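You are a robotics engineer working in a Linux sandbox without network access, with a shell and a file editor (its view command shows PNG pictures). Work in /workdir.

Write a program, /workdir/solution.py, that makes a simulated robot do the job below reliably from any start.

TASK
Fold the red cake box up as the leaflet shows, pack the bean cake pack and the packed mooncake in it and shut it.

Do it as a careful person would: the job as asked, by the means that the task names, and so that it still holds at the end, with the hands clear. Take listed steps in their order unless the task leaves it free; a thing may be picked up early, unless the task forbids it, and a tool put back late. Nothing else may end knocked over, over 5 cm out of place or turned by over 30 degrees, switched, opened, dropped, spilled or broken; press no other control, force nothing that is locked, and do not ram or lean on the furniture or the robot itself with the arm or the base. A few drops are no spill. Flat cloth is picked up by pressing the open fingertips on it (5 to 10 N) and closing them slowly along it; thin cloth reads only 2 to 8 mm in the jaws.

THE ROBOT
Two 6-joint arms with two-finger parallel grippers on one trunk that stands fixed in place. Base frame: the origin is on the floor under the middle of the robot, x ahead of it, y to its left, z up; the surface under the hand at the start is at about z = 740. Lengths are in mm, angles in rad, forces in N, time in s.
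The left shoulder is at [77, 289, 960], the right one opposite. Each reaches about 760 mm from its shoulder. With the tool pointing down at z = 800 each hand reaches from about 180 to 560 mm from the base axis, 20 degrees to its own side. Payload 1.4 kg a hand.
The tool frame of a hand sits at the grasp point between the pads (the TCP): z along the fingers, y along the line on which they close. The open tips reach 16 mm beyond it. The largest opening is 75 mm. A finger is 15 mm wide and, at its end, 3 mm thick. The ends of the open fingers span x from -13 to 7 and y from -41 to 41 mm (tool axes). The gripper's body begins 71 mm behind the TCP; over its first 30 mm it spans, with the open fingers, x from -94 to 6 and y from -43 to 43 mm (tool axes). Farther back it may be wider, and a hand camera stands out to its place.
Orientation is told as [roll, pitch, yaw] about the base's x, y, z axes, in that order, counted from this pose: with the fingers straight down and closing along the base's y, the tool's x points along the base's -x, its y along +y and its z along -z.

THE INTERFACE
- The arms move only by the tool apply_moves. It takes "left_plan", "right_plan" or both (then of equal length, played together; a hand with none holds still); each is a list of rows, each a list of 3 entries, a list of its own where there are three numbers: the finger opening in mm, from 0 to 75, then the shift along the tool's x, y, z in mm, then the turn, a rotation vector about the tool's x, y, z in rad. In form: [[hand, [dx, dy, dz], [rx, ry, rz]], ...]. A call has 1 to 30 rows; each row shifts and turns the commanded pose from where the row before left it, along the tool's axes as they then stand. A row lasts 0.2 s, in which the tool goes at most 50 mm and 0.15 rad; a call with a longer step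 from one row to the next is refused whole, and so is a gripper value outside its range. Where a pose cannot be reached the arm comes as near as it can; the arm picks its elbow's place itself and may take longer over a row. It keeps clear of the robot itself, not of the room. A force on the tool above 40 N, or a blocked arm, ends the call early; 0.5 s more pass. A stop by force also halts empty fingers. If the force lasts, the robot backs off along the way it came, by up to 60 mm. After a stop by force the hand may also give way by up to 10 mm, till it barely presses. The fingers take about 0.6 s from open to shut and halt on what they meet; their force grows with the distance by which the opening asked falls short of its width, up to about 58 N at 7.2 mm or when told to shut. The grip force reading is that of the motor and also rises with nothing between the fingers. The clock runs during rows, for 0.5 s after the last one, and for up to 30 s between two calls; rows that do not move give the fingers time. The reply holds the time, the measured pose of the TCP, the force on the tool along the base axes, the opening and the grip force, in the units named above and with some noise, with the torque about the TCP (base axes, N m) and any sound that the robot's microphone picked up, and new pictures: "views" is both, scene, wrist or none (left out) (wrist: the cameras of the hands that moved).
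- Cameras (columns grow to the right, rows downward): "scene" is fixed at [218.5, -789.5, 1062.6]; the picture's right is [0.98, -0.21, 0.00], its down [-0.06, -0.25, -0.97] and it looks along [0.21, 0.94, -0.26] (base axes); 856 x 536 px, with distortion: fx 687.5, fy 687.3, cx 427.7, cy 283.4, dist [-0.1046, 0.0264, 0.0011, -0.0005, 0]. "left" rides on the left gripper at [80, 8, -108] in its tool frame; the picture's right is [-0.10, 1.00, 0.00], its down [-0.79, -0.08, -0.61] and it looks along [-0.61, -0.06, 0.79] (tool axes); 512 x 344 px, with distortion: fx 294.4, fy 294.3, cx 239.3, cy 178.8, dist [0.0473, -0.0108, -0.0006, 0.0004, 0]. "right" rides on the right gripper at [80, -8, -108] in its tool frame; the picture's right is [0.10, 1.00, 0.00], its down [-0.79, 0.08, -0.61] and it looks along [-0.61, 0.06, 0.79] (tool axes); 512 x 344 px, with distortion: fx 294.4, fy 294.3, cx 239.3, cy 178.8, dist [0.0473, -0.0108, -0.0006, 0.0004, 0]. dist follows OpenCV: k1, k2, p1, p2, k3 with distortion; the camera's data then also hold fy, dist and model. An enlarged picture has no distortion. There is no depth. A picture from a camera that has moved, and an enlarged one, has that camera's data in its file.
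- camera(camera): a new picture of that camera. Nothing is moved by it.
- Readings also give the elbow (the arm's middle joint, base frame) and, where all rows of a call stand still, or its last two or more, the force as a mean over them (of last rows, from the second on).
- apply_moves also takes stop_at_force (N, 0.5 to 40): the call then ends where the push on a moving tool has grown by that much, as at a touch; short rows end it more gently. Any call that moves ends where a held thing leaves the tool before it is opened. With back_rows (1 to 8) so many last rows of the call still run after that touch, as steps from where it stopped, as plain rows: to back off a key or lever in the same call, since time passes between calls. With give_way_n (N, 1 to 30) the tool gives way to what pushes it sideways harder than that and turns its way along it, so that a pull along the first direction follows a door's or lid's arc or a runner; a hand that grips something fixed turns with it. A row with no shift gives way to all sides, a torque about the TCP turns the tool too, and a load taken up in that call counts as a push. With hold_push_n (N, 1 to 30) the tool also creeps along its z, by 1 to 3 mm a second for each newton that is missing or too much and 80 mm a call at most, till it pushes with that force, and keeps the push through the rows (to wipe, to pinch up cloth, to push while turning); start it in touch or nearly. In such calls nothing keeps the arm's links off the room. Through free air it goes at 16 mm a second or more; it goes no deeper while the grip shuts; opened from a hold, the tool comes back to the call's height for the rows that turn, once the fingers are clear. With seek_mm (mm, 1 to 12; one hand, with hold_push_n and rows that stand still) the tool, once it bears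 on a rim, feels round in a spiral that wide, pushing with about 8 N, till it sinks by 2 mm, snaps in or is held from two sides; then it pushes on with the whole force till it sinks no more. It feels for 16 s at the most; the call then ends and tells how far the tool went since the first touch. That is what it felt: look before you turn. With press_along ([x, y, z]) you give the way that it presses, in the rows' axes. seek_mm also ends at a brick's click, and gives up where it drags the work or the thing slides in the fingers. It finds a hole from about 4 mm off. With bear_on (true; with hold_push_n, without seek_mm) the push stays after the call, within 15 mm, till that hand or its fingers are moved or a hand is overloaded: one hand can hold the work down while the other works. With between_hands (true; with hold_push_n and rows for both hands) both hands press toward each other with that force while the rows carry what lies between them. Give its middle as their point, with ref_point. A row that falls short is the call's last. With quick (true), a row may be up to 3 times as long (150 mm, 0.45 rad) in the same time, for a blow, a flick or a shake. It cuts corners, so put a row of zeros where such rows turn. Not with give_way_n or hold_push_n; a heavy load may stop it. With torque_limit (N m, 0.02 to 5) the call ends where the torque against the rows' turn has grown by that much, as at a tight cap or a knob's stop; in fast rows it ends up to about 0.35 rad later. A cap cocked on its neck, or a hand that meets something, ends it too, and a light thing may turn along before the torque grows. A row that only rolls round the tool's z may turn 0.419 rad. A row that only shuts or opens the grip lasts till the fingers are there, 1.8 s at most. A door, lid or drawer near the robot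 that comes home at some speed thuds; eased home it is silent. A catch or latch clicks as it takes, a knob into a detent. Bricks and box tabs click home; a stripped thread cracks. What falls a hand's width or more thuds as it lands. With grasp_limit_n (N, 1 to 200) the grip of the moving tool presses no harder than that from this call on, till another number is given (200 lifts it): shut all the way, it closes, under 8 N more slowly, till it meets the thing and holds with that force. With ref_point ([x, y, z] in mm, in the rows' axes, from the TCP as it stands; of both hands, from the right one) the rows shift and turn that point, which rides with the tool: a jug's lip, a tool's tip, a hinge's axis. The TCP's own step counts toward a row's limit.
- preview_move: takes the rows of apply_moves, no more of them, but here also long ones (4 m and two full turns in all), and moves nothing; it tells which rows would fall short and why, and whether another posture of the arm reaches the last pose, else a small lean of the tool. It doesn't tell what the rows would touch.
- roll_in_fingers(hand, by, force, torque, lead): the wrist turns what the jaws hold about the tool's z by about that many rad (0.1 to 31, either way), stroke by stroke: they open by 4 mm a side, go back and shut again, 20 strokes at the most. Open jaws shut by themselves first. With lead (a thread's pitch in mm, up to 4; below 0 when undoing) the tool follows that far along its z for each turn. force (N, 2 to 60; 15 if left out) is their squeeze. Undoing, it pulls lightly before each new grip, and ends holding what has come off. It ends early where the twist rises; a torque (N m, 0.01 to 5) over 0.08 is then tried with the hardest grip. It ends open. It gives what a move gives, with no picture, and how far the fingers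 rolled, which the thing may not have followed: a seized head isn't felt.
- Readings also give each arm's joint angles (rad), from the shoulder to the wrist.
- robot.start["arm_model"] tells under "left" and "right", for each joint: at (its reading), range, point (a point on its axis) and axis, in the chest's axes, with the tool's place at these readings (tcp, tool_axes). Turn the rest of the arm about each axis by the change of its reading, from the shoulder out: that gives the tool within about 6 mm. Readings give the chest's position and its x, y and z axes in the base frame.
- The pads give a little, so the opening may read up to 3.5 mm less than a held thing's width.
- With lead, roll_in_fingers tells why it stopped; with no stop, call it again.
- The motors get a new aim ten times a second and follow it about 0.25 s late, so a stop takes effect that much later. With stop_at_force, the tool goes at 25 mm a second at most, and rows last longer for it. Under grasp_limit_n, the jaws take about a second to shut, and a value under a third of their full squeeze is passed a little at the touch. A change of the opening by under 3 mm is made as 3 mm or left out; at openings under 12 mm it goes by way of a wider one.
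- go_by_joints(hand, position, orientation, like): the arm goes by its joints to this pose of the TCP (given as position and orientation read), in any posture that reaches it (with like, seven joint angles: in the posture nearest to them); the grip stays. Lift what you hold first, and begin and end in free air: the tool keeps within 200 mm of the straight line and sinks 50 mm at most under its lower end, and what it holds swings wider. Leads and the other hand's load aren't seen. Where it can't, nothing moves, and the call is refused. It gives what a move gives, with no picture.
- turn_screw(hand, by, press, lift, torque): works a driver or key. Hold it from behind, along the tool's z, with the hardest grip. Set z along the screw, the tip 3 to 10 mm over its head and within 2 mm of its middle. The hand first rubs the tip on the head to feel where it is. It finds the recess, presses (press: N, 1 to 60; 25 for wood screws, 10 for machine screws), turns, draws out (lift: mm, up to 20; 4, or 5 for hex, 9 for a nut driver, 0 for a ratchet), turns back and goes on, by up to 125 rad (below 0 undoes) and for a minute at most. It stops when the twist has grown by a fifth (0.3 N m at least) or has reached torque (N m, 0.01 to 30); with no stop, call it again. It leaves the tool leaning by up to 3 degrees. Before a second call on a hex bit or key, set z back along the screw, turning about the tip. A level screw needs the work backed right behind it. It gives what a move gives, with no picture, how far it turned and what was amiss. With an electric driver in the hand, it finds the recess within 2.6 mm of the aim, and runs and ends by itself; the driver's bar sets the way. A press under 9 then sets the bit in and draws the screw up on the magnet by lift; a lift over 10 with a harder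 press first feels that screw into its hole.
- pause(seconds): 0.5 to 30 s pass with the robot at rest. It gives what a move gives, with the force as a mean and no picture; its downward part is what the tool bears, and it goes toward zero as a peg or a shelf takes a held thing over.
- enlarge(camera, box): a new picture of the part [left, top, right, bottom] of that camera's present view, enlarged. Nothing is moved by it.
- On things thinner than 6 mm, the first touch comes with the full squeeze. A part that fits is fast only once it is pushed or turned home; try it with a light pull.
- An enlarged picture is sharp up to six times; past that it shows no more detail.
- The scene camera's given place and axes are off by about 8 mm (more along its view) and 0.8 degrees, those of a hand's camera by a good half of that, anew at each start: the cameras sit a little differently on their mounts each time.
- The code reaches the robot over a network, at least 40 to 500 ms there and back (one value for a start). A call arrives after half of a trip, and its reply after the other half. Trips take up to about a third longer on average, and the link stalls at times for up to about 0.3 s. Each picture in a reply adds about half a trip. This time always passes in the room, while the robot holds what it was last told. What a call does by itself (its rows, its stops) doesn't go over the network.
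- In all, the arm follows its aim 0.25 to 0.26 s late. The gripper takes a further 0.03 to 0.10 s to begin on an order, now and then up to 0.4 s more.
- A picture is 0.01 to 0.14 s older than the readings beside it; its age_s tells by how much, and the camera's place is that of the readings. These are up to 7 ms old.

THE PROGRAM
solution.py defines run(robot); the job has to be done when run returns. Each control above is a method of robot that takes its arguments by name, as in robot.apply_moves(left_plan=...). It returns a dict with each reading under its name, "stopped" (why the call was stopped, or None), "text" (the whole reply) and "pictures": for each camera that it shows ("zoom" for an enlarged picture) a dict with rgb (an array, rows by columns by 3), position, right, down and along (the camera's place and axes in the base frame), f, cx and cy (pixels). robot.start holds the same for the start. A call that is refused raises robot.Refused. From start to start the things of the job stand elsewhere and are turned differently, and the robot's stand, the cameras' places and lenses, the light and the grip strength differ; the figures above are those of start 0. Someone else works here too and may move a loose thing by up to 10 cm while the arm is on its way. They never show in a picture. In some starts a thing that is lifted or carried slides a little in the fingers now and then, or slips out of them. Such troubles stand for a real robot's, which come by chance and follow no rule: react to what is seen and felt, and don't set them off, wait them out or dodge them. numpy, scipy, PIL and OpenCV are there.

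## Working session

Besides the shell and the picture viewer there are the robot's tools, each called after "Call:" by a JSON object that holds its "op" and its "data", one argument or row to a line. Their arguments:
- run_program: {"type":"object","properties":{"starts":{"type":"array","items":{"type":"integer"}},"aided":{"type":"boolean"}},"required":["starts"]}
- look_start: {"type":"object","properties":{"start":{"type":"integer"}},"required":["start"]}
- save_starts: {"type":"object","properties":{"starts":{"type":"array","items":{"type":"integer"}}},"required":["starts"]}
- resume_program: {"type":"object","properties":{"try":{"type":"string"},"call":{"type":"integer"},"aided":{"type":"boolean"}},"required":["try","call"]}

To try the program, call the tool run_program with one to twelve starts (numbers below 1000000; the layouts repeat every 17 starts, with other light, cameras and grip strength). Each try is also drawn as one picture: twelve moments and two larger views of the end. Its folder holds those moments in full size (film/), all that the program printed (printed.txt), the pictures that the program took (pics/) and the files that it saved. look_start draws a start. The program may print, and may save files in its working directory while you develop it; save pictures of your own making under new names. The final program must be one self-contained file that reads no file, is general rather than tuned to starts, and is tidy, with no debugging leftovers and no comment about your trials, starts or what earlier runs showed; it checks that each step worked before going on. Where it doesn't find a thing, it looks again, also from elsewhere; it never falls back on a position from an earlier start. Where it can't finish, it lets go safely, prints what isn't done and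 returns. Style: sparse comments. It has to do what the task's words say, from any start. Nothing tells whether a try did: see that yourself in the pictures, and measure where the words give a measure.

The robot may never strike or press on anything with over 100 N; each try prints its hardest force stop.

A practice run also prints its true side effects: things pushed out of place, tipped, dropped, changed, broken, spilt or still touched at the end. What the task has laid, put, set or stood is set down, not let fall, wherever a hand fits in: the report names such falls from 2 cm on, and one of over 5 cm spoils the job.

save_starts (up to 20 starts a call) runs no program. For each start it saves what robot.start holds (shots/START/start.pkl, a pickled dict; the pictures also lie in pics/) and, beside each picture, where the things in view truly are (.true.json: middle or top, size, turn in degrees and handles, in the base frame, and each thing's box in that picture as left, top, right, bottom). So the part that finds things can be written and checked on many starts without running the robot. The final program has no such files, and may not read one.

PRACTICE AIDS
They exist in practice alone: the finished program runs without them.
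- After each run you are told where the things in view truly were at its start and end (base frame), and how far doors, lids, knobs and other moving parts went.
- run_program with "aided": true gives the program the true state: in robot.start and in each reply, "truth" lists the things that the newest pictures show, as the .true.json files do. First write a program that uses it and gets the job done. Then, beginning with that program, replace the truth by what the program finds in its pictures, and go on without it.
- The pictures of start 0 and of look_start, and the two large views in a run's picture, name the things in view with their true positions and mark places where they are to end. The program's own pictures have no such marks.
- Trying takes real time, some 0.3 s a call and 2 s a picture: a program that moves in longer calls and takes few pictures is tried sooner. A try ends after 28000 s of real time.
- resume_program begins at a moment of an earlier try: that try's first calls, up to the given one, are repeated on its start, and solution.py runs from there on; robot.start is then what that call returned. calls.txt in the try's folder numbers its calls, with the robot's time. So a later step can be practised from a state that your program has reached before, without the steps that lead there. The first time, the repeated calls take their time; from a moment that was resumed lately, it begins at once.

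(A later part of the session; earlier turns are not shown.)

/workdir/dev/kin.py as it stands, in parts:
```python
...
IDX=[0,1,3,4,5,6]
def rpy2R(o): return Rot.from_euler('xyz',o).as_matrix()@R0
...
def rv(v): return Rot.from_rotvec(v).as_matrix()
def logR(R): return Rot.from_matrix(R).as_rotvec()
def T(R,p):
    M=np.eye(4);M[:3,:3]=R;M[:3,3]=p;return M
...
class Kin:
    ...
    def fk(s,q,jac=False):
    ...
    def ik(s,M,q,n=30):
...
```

```bash
cd /workdir; python3 -c "
import pickle
st,log,Z=pickle.load(open('runs/004_start0/log.pkl','rb'))
for i,(c,r) in enumerate(log):
    L=[l for l in r['text'].split('\n') if not l.startswith(('left_','right_','chest','time')) and 'joints allow' not in l]
    if L: print(i,c['left'][:3,3].round(),c['right'][:3,3].round(),L)
print(log[1][1].keys())
" | cut -c1-420
```

```text
1 [ 330.  134. 1000.] [ 300. -330.  950.] ['left hand out of reach, approached as far as the arm can: row 3 (row 3: joint 4 at its end (1 is at the shoulder); short by 9.0 mm and 0.07 rad)']
2 [ 420.  134. 1000.] [ 300. -330.  950.] ['left hand out of reach, approached as far as the arm can: row 1 (row 1: joint 4 at its end (1 is at the shoulder); short by 21.0 mm and 0.017 rad)']
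23 [330. 300. 950.] [ 330. -330.  900.] ['right hand out of reach, approached as far as the arm can: row 8 (row 8: joint 6 at its end (1 is at the shoulder); short by 1.0 mm and 0.087 rad)']
25 [330. 300. 950.] [ 330. -330.  900.] ['right hand out of reach, approached as far as the arm can: row 1 (row 1: joint 6 at its end (1 is at the shoulder); short by 1.0 mm and 0.087 rad)']
27 [330. 300. 950.] [ 330. -330.  900.] ['right hand out of reach, approached as far as the arm can: row 1 (row 1: joint 6 at its end (1 is at the shoulder); short by 1.0 mm and 0.087 rad)']
29 [330. 300. 950.] [ 330. -330.  900.] ['right hand out of reach, approached as far as the arm can: row 1 (row 1: joint 6 at its end (1 is at the shoulder); short by 1.0 mm and 0.087 rad)']
31 [330. 300. 950.] [ 330. -330.  900.] ['right hand out of reach, approached as far as the arm can: row 1 (row 1: joint 6 at its end (1 is at the shoulder); short by 1.0 mm and 0.087 rad)']
33 [330. 300. 950.] [ 330. -330.  900.] ['right hand out of reach, approached as far as the arm can: row 1 (row 1: joint 6 at its end (1 is at the shoulder); short by 1.0 mm and 0.087 rad)']
35 [330. 300. 950.] [ 330. -330.  900.] ['right hand out of reach, approached as far as the arm can: row 1 (row 1: joint 6 at its end (1 is at the shoulder); short by 1.0 mm and 0.087 rad)']
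43 [317. 158. 837.] [ 288. -262.  859.] ["left hand out of reach, approached as far as the arm can: row 10 (row 10: the arm would meet the robot's body; short by 12.0 mm and 0.07 rad)"]
44 [327. 147. 832.] [ 293. -268.  868.] ["left hand out of reach, approached as far as the arm can: row 1 (row 1: the arm would meet the robot's body; short by 15.0 mm and 0.052 rad)"]
45 [325. 147. 826.] [ 295. -266.  866.] ["left hand out of reach, approached as far as the arm can: row 1 (row 1: the arm would meet the robot's body; short by 7.0 mm and 0.017 rad)"]
51 [268. 183. 864.] [ 303. -168.  899.] ["left hand out of reach, approached as far as the arm can: row 9 (row 9: the arm would meet the robot's body; short by 8.0 mm and 0.07 rad)"]
56 [265. 183. 866.] [ 361. -146.  848.] ["left hand out of reach, approached as far as the arm can: row 1 (row 1: the arm would meet the robot's body; short by 29.0 mm and 0.017 rad)"]
62 [270. 197. 864.] [ 391. -226.  896.] ["left hand out of reach, approached as far as the arm can: row 5 (row 5: the arm would meet the robot's body; short by 8.0 mm and 0.07 rad)"]
70 [325. 245. 884.] [ 388. -245.  844.] ["left hand out of reach, approached as far as the arm can: row 4 (row 4: the arm would meet the robot's body; short by 5.0 mm and 0.087 rad)"]
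71 [316. 158. 905.] [ 399. -167.  896.] ["left hand out of reach, approached as far as the arm can: row 11 (row 11: the arm would meet the robot's body; short by 7.0 mm and 0.087 rad)"]
74 [300. 162. 886.] [ 354. -204.  897.] ["left hand out of reach, approached as far as the arm can: row 5 (row 5: the arm would meet the robot's body; short by 3.0 mm and 0.087 rad)"]
dict_keys(['stopped', 'text', 'time', 'left_position', 'left_orientation', 'left_force', 'left_wrist_torque', 'left_opening', 'left_finger_force', 'left_joint angles', 'left_elbow', 'left hand out of reach, approached as far as the arm can', 'right_position', 'right_orientation', 'right_force', 'right_wrist_torque', 'right_opening', 'right_finger_force', 'right_joint angles', 'right_elbow', "left joints allow a turn 
```

```bash
cd /workdir; cat > dev/base1.py <<'E'
import numpy as np, pickle
from kin import *
np.set_printoptions(precision=1,suppress=True,linewidth=200)
H=('left','right')
class Short(Exception): pass
class Bot:
    def __init__(s,robot):
        s.r=robot; s.last=robot.start; s.log=[]
        s.K={h:Kin(robot.start,h) for h in H}
        s.cmd={h:s.meas(h) for h in H}; s.op={h:75 for h in H}
    def meas(s,h): return T(rpy2R(s.last[h+'_orientation']),s.last[h+'_position'])
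    def q(s,h): return s.K[h].ik(s.meas(h),np.array(s.last[h+'_joint angles'])[IDX])[0]
    def send(s,paths,views=None,**kw):
        n=len(next(iter(paths.values())))
        for i in range(0,n,30):
            plans={}
            for h,P in paths.items():
                rows=[];A=s.cmd[h]
                for M in P[i:i+30]:
                    rows.append([s.op[h],(A[:3,:3].T@(M[:3,3]-A[:3,3])).tolist(),logR(A[:3,:3].T@M[:3,:3]).tolist()]);A=M
                plans[h+'_plan']=rows;s.cmd[h]=A.copy()
            k=dict(kw)
            if views and i+30>=n: k['views']=views
            s.last=s.r.apply_moves(**plans,**k)
            s.log.append(({h:s.cmd[h].copy() for h in H},s.last))
            bad=[f'{k}: {v}' for k,v in s.last.items() if 'out of reach' in k]+([s.last['stopped']] if s.last['stopped'] else [])
            if bad: raise Short(bad)
        return s.last
    def go(s,left=None,right=None,step=30,rstep=0.1,**kw):
        tg={h:M for h,M in zip(H,(left,right)) if M is not None}
        n=1
        for h,M in tg.items():
            n=max(n,int(np.ceil(np.linalg.norm(M[:3,3]-s.cmd[h][:3,3])/step)),int(np.ceil(np.linalg.norm(logR(s.cmd[h][:3,:3].T@M[:3,:3]))/rstep)))
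        return s.send({h:[lerp(s.cmd[h],M,(i+1)/n) for i in range(n)] for h,M in tg.items()},**kw)
def lerp(A,B,t): return T(A[:3,:3]@rv(t*logR(A[:3,:3].T@B[:3,:3])),A[:3,3]+t*(B[:3,3]-A[:3,3]))
def pose(x,y,z,yaw=0,pitch=0,roll=0):
    return T(rpy2R(np.radians([roll,pitch,yaw])),[x,y,z])
E
cat > solution.py <<'E'
import sys; sys.path.insert(0,'/workdir/dev')
from base1 import *
def run(robot):
    b=Bot(robot); rng=np.random.default_rng(0)
    try:
        b.go(left=pose(380,260,860),right=pose(380,-260,860))
        q0={h:b.q(h) for h in H};q={h:q0[h].copy() for h in H}
        for i in range(70):
            sc=[1,0.2,0.2,.1,.4][i%5]
            for h in H: q[h]=(q0[h] if sc==1 else q[h])+sc*rng.uniform(-1,1,6)*[.12,.08,.08,.15,.15,.4]
            b.go(**{h:b.K[h].fk(q[h]) for h in H})
        b.op['right']=0
        b.go(right=pose(480,-150,780))
        for z in list(range(765,715,-5))+list(range(720,790,5)):
            r=b.go(right=pose(480,-150,z));print(z,r['right_position'],r['right_orientation'],r['right_force'],r['right_wrist_torque'])
        r=b.go(right=pose(480,-150,735))
        for d in (5,10,15,20,25,30,40,30,20,10,0,-10,-20,-30,-40,0):
            r=b.go(right=pose(480,-150+d,735));print(d,r['right_position'],r['right_orientation'],r['right_force'],r['right_wrist_torque'])
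        b.go(right=pose(450,-150,850))
        P=pose(450,-150,850)
        r=robot.go_by_joints(hand='right',position=[450,-150,850],orientation=[0,0,0]);print(r['text'][:100],r['right_position'],r['right_orientation'],r['right_force'])
        r=robot.go_by_joints(hand='right',position=[420,-150,870],orientation=[0,0,0]);print(r['text'][:100],r['right_position'],r['right_orientation'],r['right_force'])
        r=robot.preview_move(right_plan=[[0,[-400,0,0],[0,0,0]]]);print(r['text'])
    finally:
        pickle.dump((robot.start,b.log),open('log.pkl','wb'))
E
```

```text
(no output)
```

Call:
{"op": "run_program", "data": {
  "starts": [0]
}}

```text
start 0: the program ran to its end; ended at 142 s after 117 calls; force stops 0; side effects: none; picture: runs/005_start0/film.png
truly, at the start (base frame, mm): red cake box middle [356.0, 134.0, 741.0], turned -89.0 degrees; bean cake pack middle [359.0, -225.0, 750.0], turned 109.0 degrees; red cake box inside top [360.0, 134.0, 743.0], turned -89.0 degrees; packed mooncake middle [267.0, -178.0, 751.0], turned 124.0 degrees; red cake box front wall middle [261.0, 132.0, 741.0], turned to 0.0 degrees (shut 90.0, open 0.0); red cake box right outer wall middle [359.0, 11.0, 741.0], turned to 0.0 degrees (shut 90.0, open 0.0); red cake box right front ear middle [264.0, 19.0, 741.0], turned to -0.0 degrees (shut 90.0, open 0.0); red cake box right wall top middle [360.0, -26.0, 741.0], turned to 0.0 degrees (shut 90.0, open 0.0); red cake box back wall middle [452.0, 136.0, 741.0], turned to -0.0 degrees (shut 90.0, open 0.0); red cake box left front ear middle [260.0, 244.0, 741.0], turned to -0.0 degrees (shut 90.0, open 0.0); red cake box right back ear middle [453.0, 23.0, 741.0], turned to 0.0 degrees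 (shut 90.0, open 0.0); red cake box left outer wall middle [354.0, 256.0, 741.0], turned to 0.0 degrees (shut 90.0, open 0.0); red cake box right inner wall middle [360.0, -63.0, 741.0], turned to 0.0 degrees (shut 90.0, open 0.0); red cake box left wall top middle [353.0, 294.0, 741.0], turned to 0.0 degrees (shut 90.0, open 0.0); red cake box left back ear middle [448.0, 248.0, 741.0], turned to 0.0 degrees (shut 90.0, open 0.0); red cake box lid middle [546.0, 138.0, 741.0], turned to -0.0 degrees (shut 90.0, open 0.0)
truly, at the end (base frame, mm): red cake box middle [356.0, 134.0, 741.0], turned -89.0 degrees; bean cake pack middle [359.0, -225.0, 750.0], turned 109.0 degrees; red cake box inside top [360.0, 134.0, 743.0], turned -89.0 degrees; packed mooncake middle [267.0, -178.0, 751.0], turned 124.0 degrees; red cake box left outer wall middle [354.0, 256.0, 741.0], turned to 0.0 degrees (shut 90.0, open 0.0); red cake box left wall top middle [353.0, 294.0, 741.0], turned to 0.0 degrees (shut 90.0, open 0.0); red cake box left inner wall middle [352.0, 330.0, 741.0], turned to 0.0 degrees (shut 90.0, open 0.0); red cake box left back ear middle [448.0, 248.0, 741.0], turned to 0.0 degrees (shut 90.0, open 0.0); red cake box right inner wall middle [360.0, -63.0, 741.0], turned to 0.0 degrees (shut 90.0, open 0.0); red cake box left front ear middle [260.0, 244.0, 741.0], turned to -0.0 degrees (shut 90.0, open 0.0); red cake box right wall top middle [360.0, -26.0, 741.0], turned to 0.0 degrees (shut 90.0, open 0.0); red cake box back wall middle [452.0, 136.0, 741.0], turned to -0.0 degrees (shut 90.0, open 0.0); red cake box front wall middle [261.0, 132.0, 741.0], turned to 0.0 degrees (shut 90.0, open 0.0); red cake box right outer wall middle [359.0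, 11.0, 741.0], turned to 0.0 degrees (shut 90.0, open 0.0); red cake box right back ear middle [453.0, 23.0, 741.0], turned to 0.0 degrees (shut 90.0, open 0.0); red cake box left lid wing middle [544.0, 240.0, 741.0], turned to 0.0 degrees (shut 90.0, open 0.0)
truly, parts that move: red cake box front wall turns from 90 (shut) to 0 (open) degrees: 0 at the start, 0 to 0 on the way, 0 at the end; red cake box right outer wall turns from 90 (shut) to 0 (open) degrees: 0 at the start, 0 to 0 on the way, 0 at the end; red cake box right front ear turns from 90 (shut) to 0 (open) degrees: -0 at the start, -0 to -0 on the way, -0 at the end; red cake box right wall top turns from 90 (shut) to 0 (open) degrees: 0 at the start, 0 to 0 on the way, 0 at the end; red cake box back wall turns from 90 (shut) to 0 (open) degrees: -0 at the start, -0 to -0 on the way, -0 at the end; red cake box left front ear turns from 90 (shut) to 0 (open) degrees: -0 at the start, -0 to -0 on the way, -0 at the end; red cake box right back ear turns from 90 (shut) to 0 (open) degrees: 0 at the start, 0 to 0 on the way, 0 at the end; red cake box left outer wall turns from 90 (shut) to 0 (open) degrees: 0 at the start, 0 to 0 on the way, 0 at the end
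2]
755 [482.5, -151.4, 756.7] [-0.005, -0.009, 0.004] [-1.5, -0.3, 0.6] [-0.02, -0.03, 0.03]
760 [482.0, -151.6, 757.3] [-0.007, -0.007, 0.003] [2.5, 1.0, -0.8] [-0.01, -0.06, -0.01]
765 [479.0, -152.8, 758.1] [-0.01, 0.005, 0.004] [-0.9, 0.0, -0.6] [0.02, -0.02, 0.0]
770 [476.0, -153.5, 758.9] [-0.014, 0.017, 0.004] [-0.5, -0.4, -0.6] [0.01, -0.03, 0.01]
775 [476.8, -153.9, 763.4] [-0.014, 0.017, 0.002] [-0.3, -0.2, -0.9] [0.0, -0.04, -0.03]
780 [476.7, -153.5, 767.7] [-0.014, 0.017, 0.004] [-2.1, -0.9, -1.2] [0.02, -0.05, -0.02]
785 [477.2, -152.6, 773.9] [-0.014, 0.015, 0.004] [-3.6, -1.0, -0.8] [0.03, -0.09, 0.01]
5 [488.6, -148.4, 755.4] [0.002, -0.028, 0.004] [-2.0, -2.9, 7.0] [0.02, -0.02, 0.01]
10 [488.4, -147.9, 755.4] [-0.002, -0.026, 0.004] [-1.6, -3.3, 6.7] [0.05, 0.02, 0.03]
15 [488.2, -147.2, 755.3] [-0.017, -0.024, 0.003] [-2.6, -3.6, 6.3] [0.08, 0.02, 0.03]
20 [488.2, -146.7, 755.6] [-0.031, -0.024, 0.004] [-3.4, -4.8, 5.0] [0.0, 0.0, 0.04]
25 [488.2, -146.1, 755.7] [-0.047, -0.024, 0.004] [-2.9, -4.8, 5.4] [-0.01, 0.01, 0.04]
30 [488.0, -144.8, 755.7] [-0.061, -0.023, 0.003] [-2.2, -5.6, 7.1] [0.0, 0.04, 0.04]
40 [488.1, -140.2, 755.7] [-0.08, -0.017, 0.004] [-2.8, -7.3, 6.0] [-0.08, -0.03, 0.05]
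30 [488.3, -141.2, 755.6] [-0.079, -0.024, 0.005] [3.3, -2.6, 8.3] [-0.12, 0.05, 0.03]
20 [488.2, -142.2, 755.9] [-0.061, -0.028, 0.005] [3.0, -1.3, 8.6] [-0.12, 0.07, 0.02]
10 [488.7, -143.3, 756.1] [-0.03, -0.033, 0.004] [5.1, 0.5, 8.6] [-0.11, 0.12, -0.02]
0 [489.2, -146.4, 755.7] [-0.004, -0.035, 0.002] [3.4, 1.2, 8.3] [-0.04, 0.09, -0.04]
-10 [489.4, -148.1, 755.5] [0.024, -0.038, 0.002] [2.0, 3.0, 4.6] [-0.05, 0.05, -0.02]
-20 [489.7, -149.6, 755.5] [0.054, -0.038, 0.0] [2.3, 3.8, 6.2] [-0.01, 0.05, -0.01]
-30 [489.8, -150.7, 755.6] [0.082, -0.038, 0.0] [1.9, 5.2, 6.9] [0.03, 0.09, -0.04]
-40 [489.6, -151.9, 755.3] [0.112, -0.037, 0.002] [3.1, 7.4, 6.8] [0.05, 0.07, -0.06]
0 [488.4, -145.9, 755.1] [0.042, -0.026, -0.002] [-4.8, -2.2, 7.5] [0.01, -0.03, 0.03]
time: 140.1
left_position: [367.9, 254.4, 867.9]
left_orientation: [-0.103, -0.054, -0.229]
left_for [451.9, -149.2, 844.3] [0.016, 0.007, 0.005] [2.3, 0.8, -0.6]
time: 141.2
left_position: [367.9, 254.4, 867.9]
left_orientation: [-0.103, -0.054, -0.229]
left_for [419.0, -149.7, 866.1] [0.011, 0.021, 0.005] [3.8, 1.4, 0.3]
right hand would fall short: row 1 (row 1: joint 4 at its end (1 is at the shoulder); short by 314.0 mm and 0.0 rad; no clear posture reaches the last pose from here)
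```

```bash
cd /workdir; head -16 runs/005_start0/printed.txt; cat > /tmp/fr.py <<'E'
import sys; sys.path.insert(0,'/workdir/dev')
import pickle,numpy as np
from kin import *
np.set_printoptions(precision=1,suppress=True,linewidth=200)
st,log=pickle.load(open('runs/005_start0/log.pkl','rb'))
for hi,h in enumerate(('left','right')):
    K=Kin(st,h); L=log
    Ms=[T(rpy2R(r[h+'_orientation']),r[h+'_position']) for c,r in L]
    qm=np.array([K.ik(M,np.array(r[h+'_joint angles'])[IDX])[0] for (c,r),M in zip(L,Ms)])
    qc=np.array([K.ik(c[h],q)[0] for (c,r),q in zip(L,qm)])
    tau=np.array([K.fk(q,True)[1].T@np.r_[np.array(r[h+'_force'])/1000,r[h+'_wrist_torque']] for (c,r),q in zip(L,qm)])
    for j in range(6):
        d=(qc[1:71,j]-qm[:70,j]);e=1000*(qm-qc)[1:71,j];dm=1000*np.diff(qm[:71,j])
        print(h,j,'up %.1f+-%.1f'%(e[d>.03].mean(),e[d>.03].std()),'down %.1f+-%.1f'%(e[d<-.03].mean(),e[d<-.03].std()))
        o=np.argsort(d);o=o[abs(d[o])<.025][::3]
        print('      ',' '.join('%d:%d'%(1000*d[k],dm[k]) for k in o))
    if h=='right':
        for j in range(6): print(j,np.polyfit((qm-qc)[72:,j],tau[72:,j],1))
        for i in range(72,len(L),2): print(L[i][0][h][:3,3],1000*(qm-qc)[i],tau[i]*10)
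E
python3 /tmp/fr.py
```

```text
765 [483.5, -151.2, 773.7] [-0.005, -0.016, 0.004] [0.8, -0.9, 1.2] [-0.01, -0.01, 0.01]
760 [482.1, -151.6, 768.0] [-0.007, -0.011, 0.003] [-1.4, 0.2, 0.4] [-0.02, 0.01, 0.01]
755 [482.4, -151.2, 763.6] [-0.005, -0.012, 0.004] [-2.4, -1.3, 1.8] [-0.04, 0.04, 0.03]
750 [482.7, -151.0, 757.6] [-0.005, -0.012, 0.004] [0.7, 0.5, 0.8] [-0.05, 0.01, 0.02]
745 [483.0, -151.3, 756.0] [-0.005, -0.014, 0.004] [0.8, 0.1, 3.0] [-0.05, 0.02, 0.02]
740 [482.8, -151.0, 755.5] [-0.005, -0.012, 0.003] [-1.2, -0.3, 5.5] [-0.03, 0.04, 0.02]
735 [482.7, -150.9, 755.1] [-0.005, -0.012, 0.003] [-0.5, -0.2, 6.0] [-0.03, 0.04, -0.05]
730 [482.7, -150.8, 754.9] [-0.005, -0.012, 0.003] [-2.1, -0.9, 8.4] [-0.02, 0.05, 0.0]
725 [482.7, -150.9, 754.6] [-0.005, -0.012, 0.003] [-2.4, -0.5, 9.8] [-0.02, 0.07, 0.0]
720 [482.9, -150.9, 754.4] [-0.005, -0.012, 0.003] [-2.6, -0.5, 11.7] [-0.01, 0.07, 0.03]
720 [482.9, -150.9, 754.5] [-0.005, -0.012, 0.003] [-2.9, -1.3, 11.3] [-0.02, 0.03, 0.02]
725 [482.7, -150.8, 754.7] [-0.005, -0.012, 0.003] [-3.7, -2.2, 10.7] [-0.01, 0.02, 0.03]
730 [482.9, -151.2, 755.2] [-0.005, -0.012, 0.003] [-3.7, -1.5, 8.4] [-0.08, 0.02, 0.03]
735 [482.9, -151.0, 755.5] [-0.005, -0.012, 0.003] [-0.6, -1.7, 6.8] [-0.03, 0.01, 0.0]
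740 [482.9, -151.0, 755.8] [-0.005, -0.012, 0.003] [-0.8, -0.8, 6.0] [-0.04, 0.04, 0.01]
745 [483.0, -151.4, 756.0] [-0.005, -0.012, 0.003] [-1.9, -0.5, 3.6] [-0.02, 0.01, 0.0]
left 0 up -4.9+-1.5 down 4.2+-1.9
       -23:-15 -17:-13 -12:-8 -8:-4 -6:-2 -1:-1 3:2 4:3 6:3 7:1 8:5 10:6 11:6 13:11 16:10 20:15
left 1 up -10.0+-2.1 down 15.0+-3.2
       -23:-4 -22:0 -16:-2 -16:-1 -13:-1 -12:0 -10:0 -7:-2 -4:0 0:1 1:-1 4:0 6:2 9:0 11:0 14:4 18:4
left 2 up -7.3+-4.1 down 4.2+-3.5
       -20:-7 -15:-8 -12:-3 -7:-1 -6:-4 -2:0 0:-2 0:0 0:1 2:0 3:3 6:0 8:10 8:8 13:6 15:8 19:6 20:8
left 3 up -4.5+-3.1 down 8.9+-4.2
       -23:-11 -18:-6 -13:-4 -9:-5 -7:-2 -4:-3 -2:0 -1:1 0:2 0:-4 2:2 4:1 6:4 9:2 17:13
left 4 up -8.6+-2.6 down 6.1+-2.3
       -24:-16 -20:-13 -14:-7 -5:-5 -2:0 -1:-3 1:-2 1:1 3:1 5:1 8:-2 12:0 14:5 18:7 21:14
left 5 up -6.2+-2.7 down 8.0+-2.4
       -22:-17 -15:-8 -7:-3 0:0 3:0 10:8 19:10
right 0 up -5.2+-1.4 down 5.9+-2.4
       -24:-18 -20:-13 -17:-10 -15:-5 -12:-6 -7:-2 -5:-3 -1:-3 0:2 4:0 6:1 10:6 12:9 15:12 19:13 20:17
right 1 up -10.8+-3.2 down 18.6+-0.4
       -24:-3 -22:-3 -17:-1 -13:-1 -9:0 -7:0 -5:0 0:2 0:0 3:-1 6:-1 8:0 12:-1 13:3 14:1 17:6 19:6 22:8
right 2 up -11.0+-2.8 down 7.0+-3.3
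       -23:-20 -16:-13 -11:-1 -8:-3 -7:-2 -6:-1 -5:0 -4:0 -3:0 -1:0 1:-15 1:-1 2:4 4:5 5:-1 7:6 9:-2 13:2 19:16 24:13
right 3 up -10.7+-2.5 down 14.0+-4.9
       -23:-8 -16:-2 -13:-5 -10:0 -9:0 -4:-3 1:0 5:0 8:3 11:1 16:8 18:9 19:3 23:11
right 4 up -9.8+-2.5 down 8.0+-4.6
       -24:-14 -22:-10 -16:-11 -12:-1 -8:-5 -5:-1 -1:1 0:0 2:1 6:-1 13:2 17:9 20:11
right 5 up -6.9+-2.6 down 5.7+-2.4
       -23:-15 -20:-21 -10:-5 6:6 20:10
0 [66.6 -0. ]
1 [53.2 -0.6]
2 [76.6  0.2]
3 [15.5  0. ]
4 [11.2 -0.1]
5 [9.9 0. ]
[ 480. -150.  765.] [ -0.9 -16.6  -6.7   9.6   9.6  -4.9] [-4.9 -6.1 -4.  -0.8  1.8 -0.5]
[ 480. -150.  755.] [ -0.6 -17.8  -3.3  11.2   8.4  -4.7] [-1.6 -1.9  5.7  7.7  0.9 -0.9]
[ 480. -150.  745.] [ -1.  -22.8  -4.   15.    9.   -5. ] [ -0.6 -14.1  -8.2  -0.4   0.3  -0.2]
[ 480. -150.  735.] [ -0.3 -39.1  -9.9  39.1   8.4  -3.3] [ -0.6 -24.1  -9.5   4.1  -0.5   0.4]
[ 480. -150.  725.] [ -0.3 -58.6 -11.6  60.3   8.4  -3.3] [  1.5 -36.2 -10.4  10.5  -1.6  -0.2]
[ 480. -150.  720.] [ -0.5 -68.1 -13.6  71.7   8.4  -3.5] [ -1.  -41.6 -11.4  12.4  -0.7  -0.8]
[ 480. -150.  730.] [ -1.  -48.9 -12.2  51.1   8.4  -4. ] [ -0.5 -27.4  -2.9  13.3   0.2  -1. ]
[ 480. -150.  740.] [ -0.6 -29.8 -10.2  30.    8.4  -3.7] [ -2.1 -23.1  -8.    5.3   0.4  -0.5]
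[ 480. -150.  750.] [-1.2 -9.9 -9.3 11.2  7.8 -4.3] [ 0.8  5.1  8.9  6.6  0.3 -0.5]
[ 480. -150.  760.] [-1.1  5.9 -1.5 -8.9  8.8 -4.1] [ 0.4 -2.6 -7.8 -7.3  0.1  0.5]
[ 480. -150.  770.] [-1.2 20.5  9.8 -9.8  8.2 -5.2] [-0.8  3.4  2.8  0.8  0.5 -0.3]
[ 480. -150.  780.] [ -1.6  24.3   7.2 -11.    8.2  -5.6] [-0.9  8.9  9.1  4.3  0.5 -0.2]
[ 480. -150.  735.] [ -0.3 -31.5 -28.8  31.1   7.2  -4.4] [ -3.  -32.3  -9.7   8.4  -0.2  -0.7]
[ 480. -140.  735.] [-16.9 -41.3  -8.5  25.7   9.9 -21. ] [-11.4 -23.9  -5.1   8.6   3.1  -1.7]
[ 480. -130.  735.] [-24.5 -43.5  -3.8  34.4  37.  -28.4] [-15.  -12.    5.4  13.4   5.4  -2.6]
[ 480. -120.  735.] [-30.3 -45.3   1.2  42.6  65.2 -32.7] [-20.2 -22.5  -1.1  12.8   7.2  -3.1]
[ 480. -120.  735.] [-17.8 -30.3 -27.7  62.3  82.4 -21.6] [-16.1 -39.9 -22.5  -0.9   6.8  -1.8]
[ 480. -140.  735.] [  1.4 -31.7 -31.5  41.6  39.1  -2.5] [ -6.  -46.2 -32.   -7.4   2.    0.2]
[ 480. -160.  735.] [ 13.8 -32.1 -29.9  18.6 -11.5  11.6] [  9.7 -25.2 -18.1  -4.7  -4.1   1.6]
[ 480. -180.  735.] [ 29.4 -27.8 -37.4   5.9 -68.2  29.8] [ 19.1 -35.9 -24.4  -5.2  -9.5   3. ]
[ 480. -150.  735.] [ -8.3 -38.6 -12.4  13.6 -32.2  -6.2] [ -1.7 -22.2   1.8  14.8  -0.4  -1.1]
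```

```bash
cd /workdir; cat > dev/base2.py <<'E'
import numpy as np, pickle
from kin import *
from PIL import Image
np.set_printoptions(precision=1,suppress=True,linewidth=200)
H=('left','right')
KP=np.array([80,80,80,10,10,10.])
UP=np.array([5,10,8,7,8,6])*1e-3; DN=np.array([5,16,6,10,7,7])*1e-3
TIP=np.array([-1.,0,16])
class Short(Exception): pass
def lerp(A,B,t): return T(A[:3,:3]@rv(t*logR(A[:3,:3].T@B[:3,:3])),A[:3,3]+t*(B[:3,3]-A[:3,3]))
def pose(x,y,z,yaw=0,pitch=0,roll=0):
    return T(rpy2R(np.radians([roll,pitch,yaw])),[x,y,z])
TT=T(np.eye(3),TIP); TTi=np.linalg.inv(TT)
class Bot:
    """poses are those of the fingertip, in the frame s.B"""
    def __init__(s,robot,state=None):
        s.r=robot; s.last=robot.start; s.log=[]; s.n=0; s.ang={}
        if state: s.__dict__.update(state); return
        s.K={h:Kin(robot.start,h) for h in H}
        s.B=np.eye(4); s.off={h:np.zeros(3) for h in H}
        s.cmd={h:s.meas(h) for h in H}; s.op={h:75 for h in H}
        s.qd={h:s.q(h) for h in H}; s.lead={h:np.zeros(6) for h in H}; s.F={h:np.zeros(3) for h in H}
    def save(s,name):
        pickle.dump({k:v for k,v in s.__dict__.items() if k not in('r','last','log')},open(f'/workdir/dev/st_{name}.pkl','wb')); print('saved',name,'call',s.n)
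    def meas(s,h): return T(rpy2R(s.last[h+'_orientation']),s.last[h+'_position'])
    def tobox(s,h,M):
        M=np.linalg.inv(s.B)@M@TT; M[:3,3]+=s.off[h]; return M
    def tip(s,h): return s.tobox(h,s.meas(h))
    def want(s,h): return s.tobox(h,s.K[h].fk(s.qd[h]))
    def q(s,h): return s.K[h].ik(s.meas(h),np.array(s.last[h+'_joint angles'])[IDX])[0]
    def felt(s,h):
        q=s.q(h);qc=s.K[h].ik(s.cmd[h],q)[0];J=s.K[h].fk(q,True)[1][:3]/1000
        w=1/(KP*(UP+DN)/2)
        return s.B[:3,:3].T@np.linalg.lstsq(J.T*w[:,None],w*KP*(qc-q),rcond=None)[0]
    def run(s,paths,views=None,**kw):
        plans={};ends={}
        for h,P in paths.items():
            K=s.K[h];q=s.qd[h];A=s.cmd[h];rows=[];E=[]
            for M,F,op in P:
                M=M.copy();M[:3,3]-=s.off[h]
                qn,e=K.ik(s.B@M@TTi,q)
                if e>1 or (qn<K.rng[:,0]).any() or (qn>K.rng[:,1]).any(): raise Short(f'{h} ik {e:.1f} {np.round(qn*100)} at {M[:3,3]}')
                s.lead[h]=np.clip(s.lead[h]+3*(qn-q),-DN,UP);q=qn
                N,J,_=K.fk(q,True);Fw=s.B[:3,:3]@F
                tau=J.T@np.r_[Fw/1000,np.cross(N[:3,:3]@TIP,Fw)/1000]
                C=K.fk(q+s.lead[h]+tau/KP)
                rows.append([float(op),(A[:3,:3].T@(C[:3,3]-A[:3,3])).tolist(),logR(A[:3,:3].T@C[:3,:3]).tolist()]);A=C;E.append(C)
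            s.qd[h]=q;s.F[h]=np.array(F,float);s.op[h]=op;plans[h]=rows;ends[h]=E
        n=len(rows)
        for i in range(0,n,30):
            k=dict(kw)
            if views and i+30>=n: k['views']=views
            s.last=s.r.apply_moves(**{h+'_plan':p[i:i+30] for h,p in plans.items()},**k); s.n+=1
            for h in plans: s.cmd[h]=ends[h][min(n,i+30)-1]
            s.log.append(({h:s.cmd[h].copy() for h in H},s.last))
            bad=[f'{k}: {v}' for k,v in s.last.items() if 'out of reach' in k]+([s.last['stopped']] if s.last['stopped'] else [])
            if bad: raise Short(bad)
        return s.last
    def go(s,step=25,rstep=0.09,views=None,kw={},**ways):
        """ways: hand -> list of pose | (pose,F) | (pose,F,opening)"""
        W={}
        for h,L in ways.items():
            if not isinstance(L,list): L=[L]
            cur=(s.want(h),s.F[h],s.op[h]);W[h]=[cur]
            for w in L:
                w=w if isinstance(w,tuple) else (w,)
                cur=(w[0] if w[0] is not None else cur[0],np.array(w[1],float) if len(w)>1 and w[1] is not None else np.zeros(3),w[2] if len(w)>2 else cur[2]);W[h].append(cur)
        m=max(len(w) for w in W.values());paths={h:[] for h in W}
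        for h in W: W[h]+=[W[h][-1]]*(m-len(W[h]))
        for i in range(1,m):
            n=1
            for h in W:
                a,b=W[h][i-1],W[h][i]
                n=max(n,int(np.ceil(np.linalg.norm(a[0][:3,3]-b[0][:3,3])/step)),int(np.ceil(np.linalg.norm(logR(a[0][:3,:3].T@b[0][:3,:3]))/rstep)),int(np.ceil(np.linalg.norm(a[1]-b[1])/2)))
            for h in W:
                a,b=W[h][i-1],W[h][i]
                paths[h]+=[(lerp(a[0],b[0],t),a[1]+t*(b[1]-a[1]),b[2]) for t in np.arange(1,n+1)/n]
        return s.run(paths,views,**kw)
    def truth(s,name):
        for t in s.last.get('truth',[]):
            if t['name']==name: return t
    def frame(s):
        t=s.truth('red cake box'); s.B=T(rv([0,0,np.radians(t['yaw']+90)]),t['centre'][:2]+[740])
    def tell(s,tag,*hands):
        A={''.join(w[0] for w in t['name'].split()[3:]):t['now'] for t in s.last.get('truth',[]) if 'now' in t};s.ang.update(A)
        t=s.truth('red cake box')
        print(s.n,tag,*[f'{h[0]} {s.tip(h)[:3,3]} F{s.felt(h)}' for h in hands],t and (t['centre'],t['yaw'],t['tilt']),{k:round(v) for k,v in sorted(A.items()) if abs(v)>=1},*[l for l in s.last['text'].split('\n') if 'sound' in l or 'hear' in l or 'click' in l])
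    def snap(s,name,box=None,cam='scene'):
        s.last=s.r.enlarge(camera=cam,box=box) if box else s.r.camera(camera=cam); s.n+=1
        r=s.last; s.last={**s.log[-1][1],**r} if s.log else {**s.r.start,**r}
        Image.fromarray(r['pictures']['zoom' if box else cam]['rgb']).save(f's_{s.n:03d}_{name}.png')
E
cat > dev/sheet.py <<'E'
import sys,glob,os
from PIL import Image,ImageDraw
run=sorted(glob.glob('/workdir/runs/*'))[-1] if sys.argv[1]=='last' else glob.glob(f'/workdir/runs/{sys.argv[1]}*')[0]
pat=sys.argv[2] if len(sys.argv)>2 else 's_*.png'
nc=int(sys.argv[3]) if len(sys.argv)>3 else 3
fs=sorted(glob.glob(f'{run}/{pat}'))
if len(sys.argv)>4: fs=eval('fs['+sys.argv[4]+']')
w=int(sys.argv[5]) if len(sys.argv)>5 else min(700,1500//nc);h=int(w*.63)
W=Image.new('RGB',(w*nc,h*((len(fs)+nc-1)//nc)))
for i,f in enumerate(fs):
    im=Image.open(f).convert('RGB').resize((w,h),Image.LANCZOS);ImageDraw.Draw(im).text((3,3),os.path.basename(f)[:-4],fill=(255,255,0));W.paste(im,((i%nc)*w,(i//nc)*h))
W.save('/tmp/a.png');print(run,len(fs))
E
cat > solution.py <<'E'
import sys; sys.path.insert(0,'/workdir/dev')
from base2 import *
ZB=[250,200,570,400]
def run(robot):
    b=Bot(robot); b.frame()
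    b.go(left=(pose(0,60,40),None,0),right=(pose(0,-250,40,0,0,20),None,0))
    b.go(left=[pose(0,60,3),(None,[0,0,-12])],right=[pose(0,-245,2,0,0,20),(None,[0,0,-1])],step=10); b.tell('down','left','right'); b.snap('down',ZB)
    b.go(right=[(pose(0,-230,1,0,0,20),[0,3,0])],step=5); b.tell('edge','left','right')
    def arc(a,R=142): 
        a=np.radians(a); return pose(0,-88.2-R*np.cos(a),1.5+R*np.sin(a),0,0,20),[0,3*np.cos(a),-3*np.sin(a)]
    for a in (3,6,10,15):
        b.go(right=[arc(a)],step=5); b.tell(f'a{a}','right')
    b.snap('lift',ZB)
    b.save('e1')
    def arc2(a,R=120): 
        a=np.radians(a); return pose(0,-88.2-R*np.cos(a),1.5+R*np.sin(a),0,0,20)
    for a in (15,30,45,60):
        b.go(right=[arc2(a)],step=10); b.tell(f'b{a}','right')
    b.snap('60',ZB)
    b.go(right=[arc2(45),arc2(30),arc2(15)]); b.tell('back','right'); b.snap('back',ZB)
E
```

```text
(no output)
```

Call:
{"op": "run_program", "data": {
  "starts": [0],
  "aided": true
}}

```text
start 0: the program ran to its end; ended at 24 s after 16 calls; force stops 0; side effects: gift is still touched; picture: runs/006_start0/film.png
truly, at the start (base frame, mm): red cake box middle [356.0, 134.0, 741.0], turned -89.0 degrees; bean cake pack middle [359.0, -225.0, 750.0], turned 109.0 degrees; red cake box inside top [360.0, 134.0, 743.0], turned -89.0 degrees; packed mooncake middle [267.0, -178.0, 751.0], turned 124.0 degrees; red cake box front wall middle [261.0, 132.0, 741.0], turned to 0.0 degrees (shut 90.0, open 0.0); red cake box right outer wall middle [359.0, 11.0, 741.0], turned to 0.0 degrees (shut 90.0, open 0.0); red cake box right front ear middle [264.0, 19.0, 741.0], turned to -0.0 degrees (shut 90.0, open 0.0); red cake box right wall top middle [360.0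, -26.0, 741.0], turned to 0.0 degrees (shut 90.0, open 0.0); red cake box back wall middle [452.0, 136.0, 741.0], turned to -0.0 degrees (shut 90.0, open 0.0); red cake box left front ear middle [260.0, 244.0, 741.0], turned to -0.0 degrees (shut 90.0, open 0.0); red cake box right back ear middle [453.0, 23.0, 741.0], turned to 0.0 degrees (shut 90.0, open 0.0); red cake box left outer wall middle [354.0, 256.0, 741.0], turned to 0.0 degrees (shut 90.0, open 0.0); red cake box right inner wall middle [360.0, -63.0, 741.0], turned to 0.0 degrees (shut 90.0, open 0.0); red cake box left wall top middle [353.0, 294.0, 741.0], turned to 0.0 degrees (shut 90.0, open 0.0); red cake box left back ear middle [448.0, 248.0, 741.0], turned to 0.0 degrees (shut 90.0, open 0.0); red cake box lid middle [546.0, 138.0, 741.0], turned to -0.0 degrees (shut 90.0, open 0.0)
truly, at the end (base frame, mm): red cake box middle [356.0, 134.0, 741.0], turned -89.0 degrees; bean cake pack middle [359.0, -225.0, 750.0], turned 109.0 degrees; red cake box inside top [360.0, 134.0, 743.0], turned -89.0 degrees; packed mooncake middle [267.0, -178.0, 751.0], turned 124.0 degrees; red cake box right inner wall middle [360.0, -63.0, 741.0], turned to 0.0 degrees (shut 90.0, open 0.0); red cake box left outer wall middle [354.0, 256.0, 741.0], turned to 0.0 degrees (shut 90.0, open 0.0); red cake box right wall top middle [360.0, -26.0, 741.0], turned to -0.0 degrees (shut 90.0, open 0.0); red cake box left wall top middle [353.0, 294.0, 741.0], turned to -0.0 degrees (shut 90.0, open 0.0); red cake box right outer wall middle [359.0, 11.0, 741.0], turned to -0.0 degrees (shut 90.0, open 0.0); red cake box left front ear middle [260.0, 244.0, 741.0], turned to 0.0 degrees (shut 90.0, open 0.0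); red cake box left back ear middle [448.0, 248.0, 741.0], turned to 0.0 degrees (shut 90.0, open 0.0); red cake box front wall middle [261.0, 132.0, 741.0], turned to 0.0 degrees (shut 90.0, open 0.0); red cake box back wall middle [452.0, 136.0, 741.0], turned to 0.0 degrees (shut 90.0, open 0.0); red cake box left inner wall middle [352.0, 330.0, 741.0], turned to -0.0 degrees (shut 90.0, open 0.0); red cake box right front ear middle [264.0, 19.0, 742.0], turned to -0.0 degrees (shut 90.0, open 0.0); red cake box right back ear middle [453.0, 23.0, 742.0], turned to -0.0 degrees (shut 90.0, open 0.0)
truly, parts that move: red cake box front wall turns from 90 (shut) to 0 (open) degrees: 0 at the start, 0 to 0 on the way, 0 at the end; red cake box right outer wall turns from 90 (shut) to 0 (open) degrees: 0 at the start, 0 to 0 on the way, -0 at the end; red cake box right front ear turns from 90 (shut) to 0 (open) degrees: -0 at the start, -0 to -0 on the way, -0 at the end; red cake box right wall top turns from 90 (shut) to 0 (open) degrees: 0 at the start, 0 to 0 on the way, -0 at the end; red cake box back wall turns from 90 (shut) to 0 (open) degrees: -0 at the start, -0 to -0 on the way, 0 at the end; red cake box left front ear turns from 90 (shut) to 0 (open) degrees: -0 at the start, -0 to -0 on the way, 0 at the end; red cake box right back ear turns from 90 (shut) to 0 (open) degrees: 0 at the start, 0 to 0 on the way, -0 at the end; red cake box left outer wall turns from 90 (shut) to 0 (open) degrees: 0 at the start, 0 to 0 on the way, 0 at the end
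2 down l [-0.7 61.   0.5] F[ -0.1   0.5 -13. ] r [  -2.1 -245.1    1. ] F[-0.2  0.9 -2.4] ([356.0, 134.0, 741.0], -89.0, 0) {}
4 edge l [-0.6 61.   0.5] F[ -0.1   0.5 -13.1] r [   3.4 -218.5    5.4] F[ 0.2  1.2 -0.8] ([356.0, 134.0, 741.0], -89.0, 0) {}
5 a3 r [   1.1 -217.6   11.3] F[ 0.1 -0.9  2.9] ([356.0, 134.0, 741.0], -89.0, 0) {}
6 a6 r [   1.7 -217.6   19.1] F[-0.1 -0.9  2.5] ([356.0, 134.0, 741.0], -89.0, 0) {}
7 a10 r [   1.9 -216.5   27.9] F[-0.1 -0.6  2. ] ([356.0, 134.0, 741.0], -89.0, 0) {}
8 a15 r [   2.7 -214.8   40.3] F[-0.2 -0.3  1. ] ([356.0, 134.0, 741.0], -89.0, 0) {}
saved e1 call 9
10 b15 r [   1.5 -203.7   33.7] F[-0.   0.2 -0.7] ([356.0, 134.0, 741.0], -89.0, 0) {}
11 b30 r [  -0.3 -192.    60. ] F[-0.  -1.   1.8] ([356.0, 134.0, 741.0], -89.0, 0) {}
12 b45 r [  -0.5 -172.9   84.6] F[ 0.  -0.8  1.5] ([356.0, 134.0, 741.0], -89.0, 0) {}
13 b60 r [  -0.9 -147.8  105.1] F[-0.2 -0.8  0.2] ([356.0, 134.0, 741.0], -89.0, 0) {}
15 back r [  -0.7 -205.8   33.8] F[ 0.1  0.5 -0.1] ([356.0, 134.0, 741.0], -89.0, 0) {}
```

```bash
cd /workdir; python3 dev/sheet.py last 's_*.png' 2
```

```text
/workdir/runs/006_start0 4
```

View /tmp/a.png

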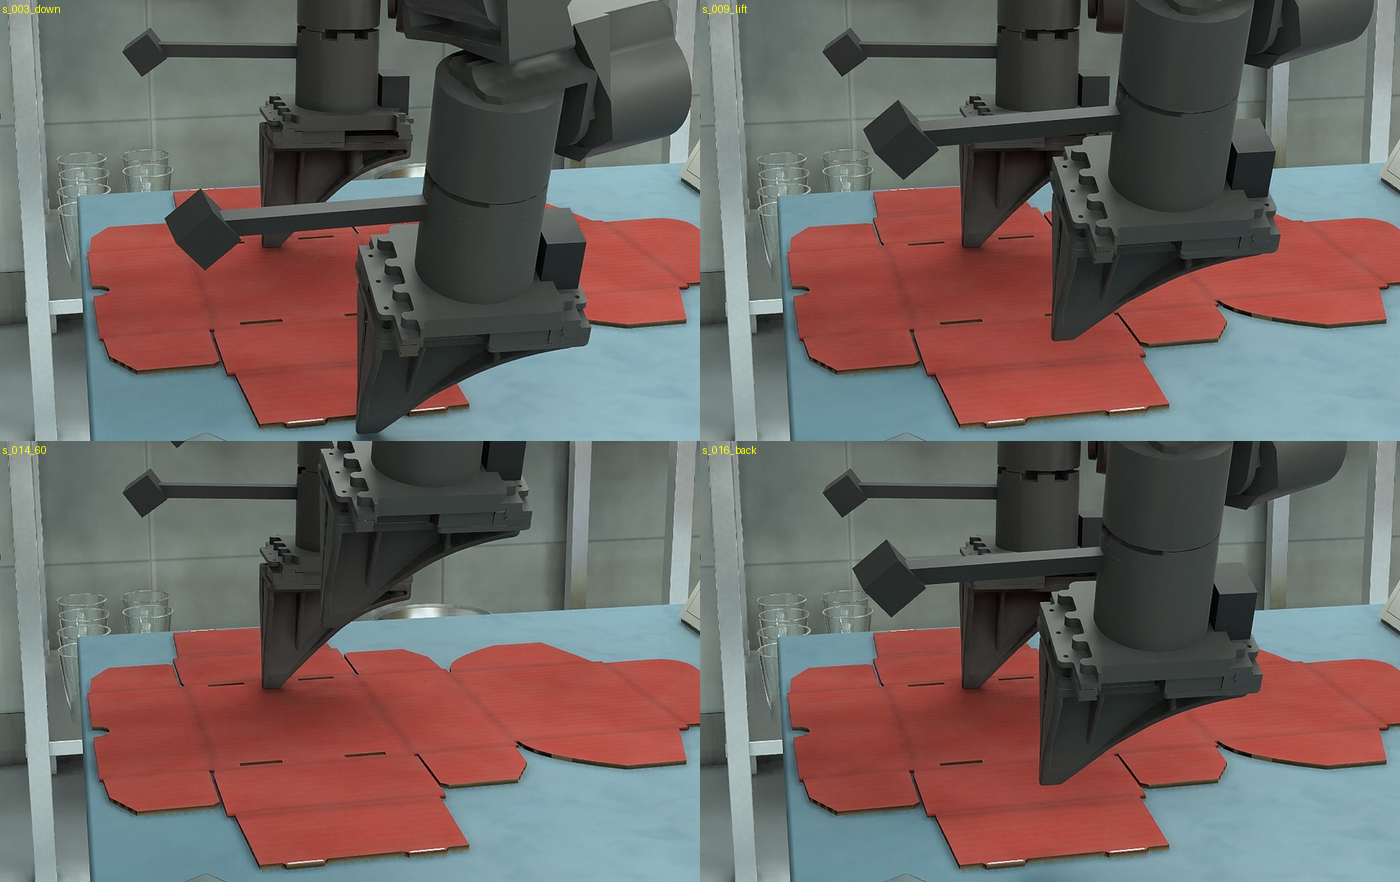

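```bash
cd /workdir; cat > solution.py <<'E'
import sys; sys.path.insert(0,'/workdir/dev')
from base2 import *
ZB=[250,200,570,400]
def run(robot):
    b=Bot(robot); b.frame()
    RO=10
    b.go(left=(pose(0,60,40),None,0),right=(pose(0,-250,40,0,0,RO),None,0))
    b.go(left=[pose(0,60,3),(None,[0,0,-12])],right=[pose(0,-245,2,0,0,RO),(None,[0,0,-2])],step=10); b.tell('down','left','right')
    b.go(right=[(pose(0,-230,0,0,0,RO),[0,1.5,-2])],step=4); b.tell('edge','right')
    b.go(right=[(None,[0,4,-2])],step=4); b.tell('edge','left','right')
    def arc(a,R=142): 
        a=np.radians(a); return pose(0,-88.2-R*np.cos(a),0+R*np.sin(a),0,0,RO),[0,3*np.cos(a),-3*np.sin(a)]
    for a in (1,3,6,10,15):
        b.go(right=[arc(a)],step=5); b.tell(f'a{a}','right')
    b.snap('lift',ZB)
    b.save('e1')
    def arc2(a,R=120): 
        a=np.radians(a); return pose(0,-88.2-R*np.cos(a),1.5+R*np.sin(a),0,0,20)
    for a in (15,30,45,60):
        b.go(right=[arc2(a)],step=10); b.tell(f'b{a}','right')
    b.snap('60',ZB)
    b.go(right=[arc2(45),arc2(30),arc2(15)]); b.tell('back','right'); b.snap('back',ZB)
E
```

```text
(no output)
```

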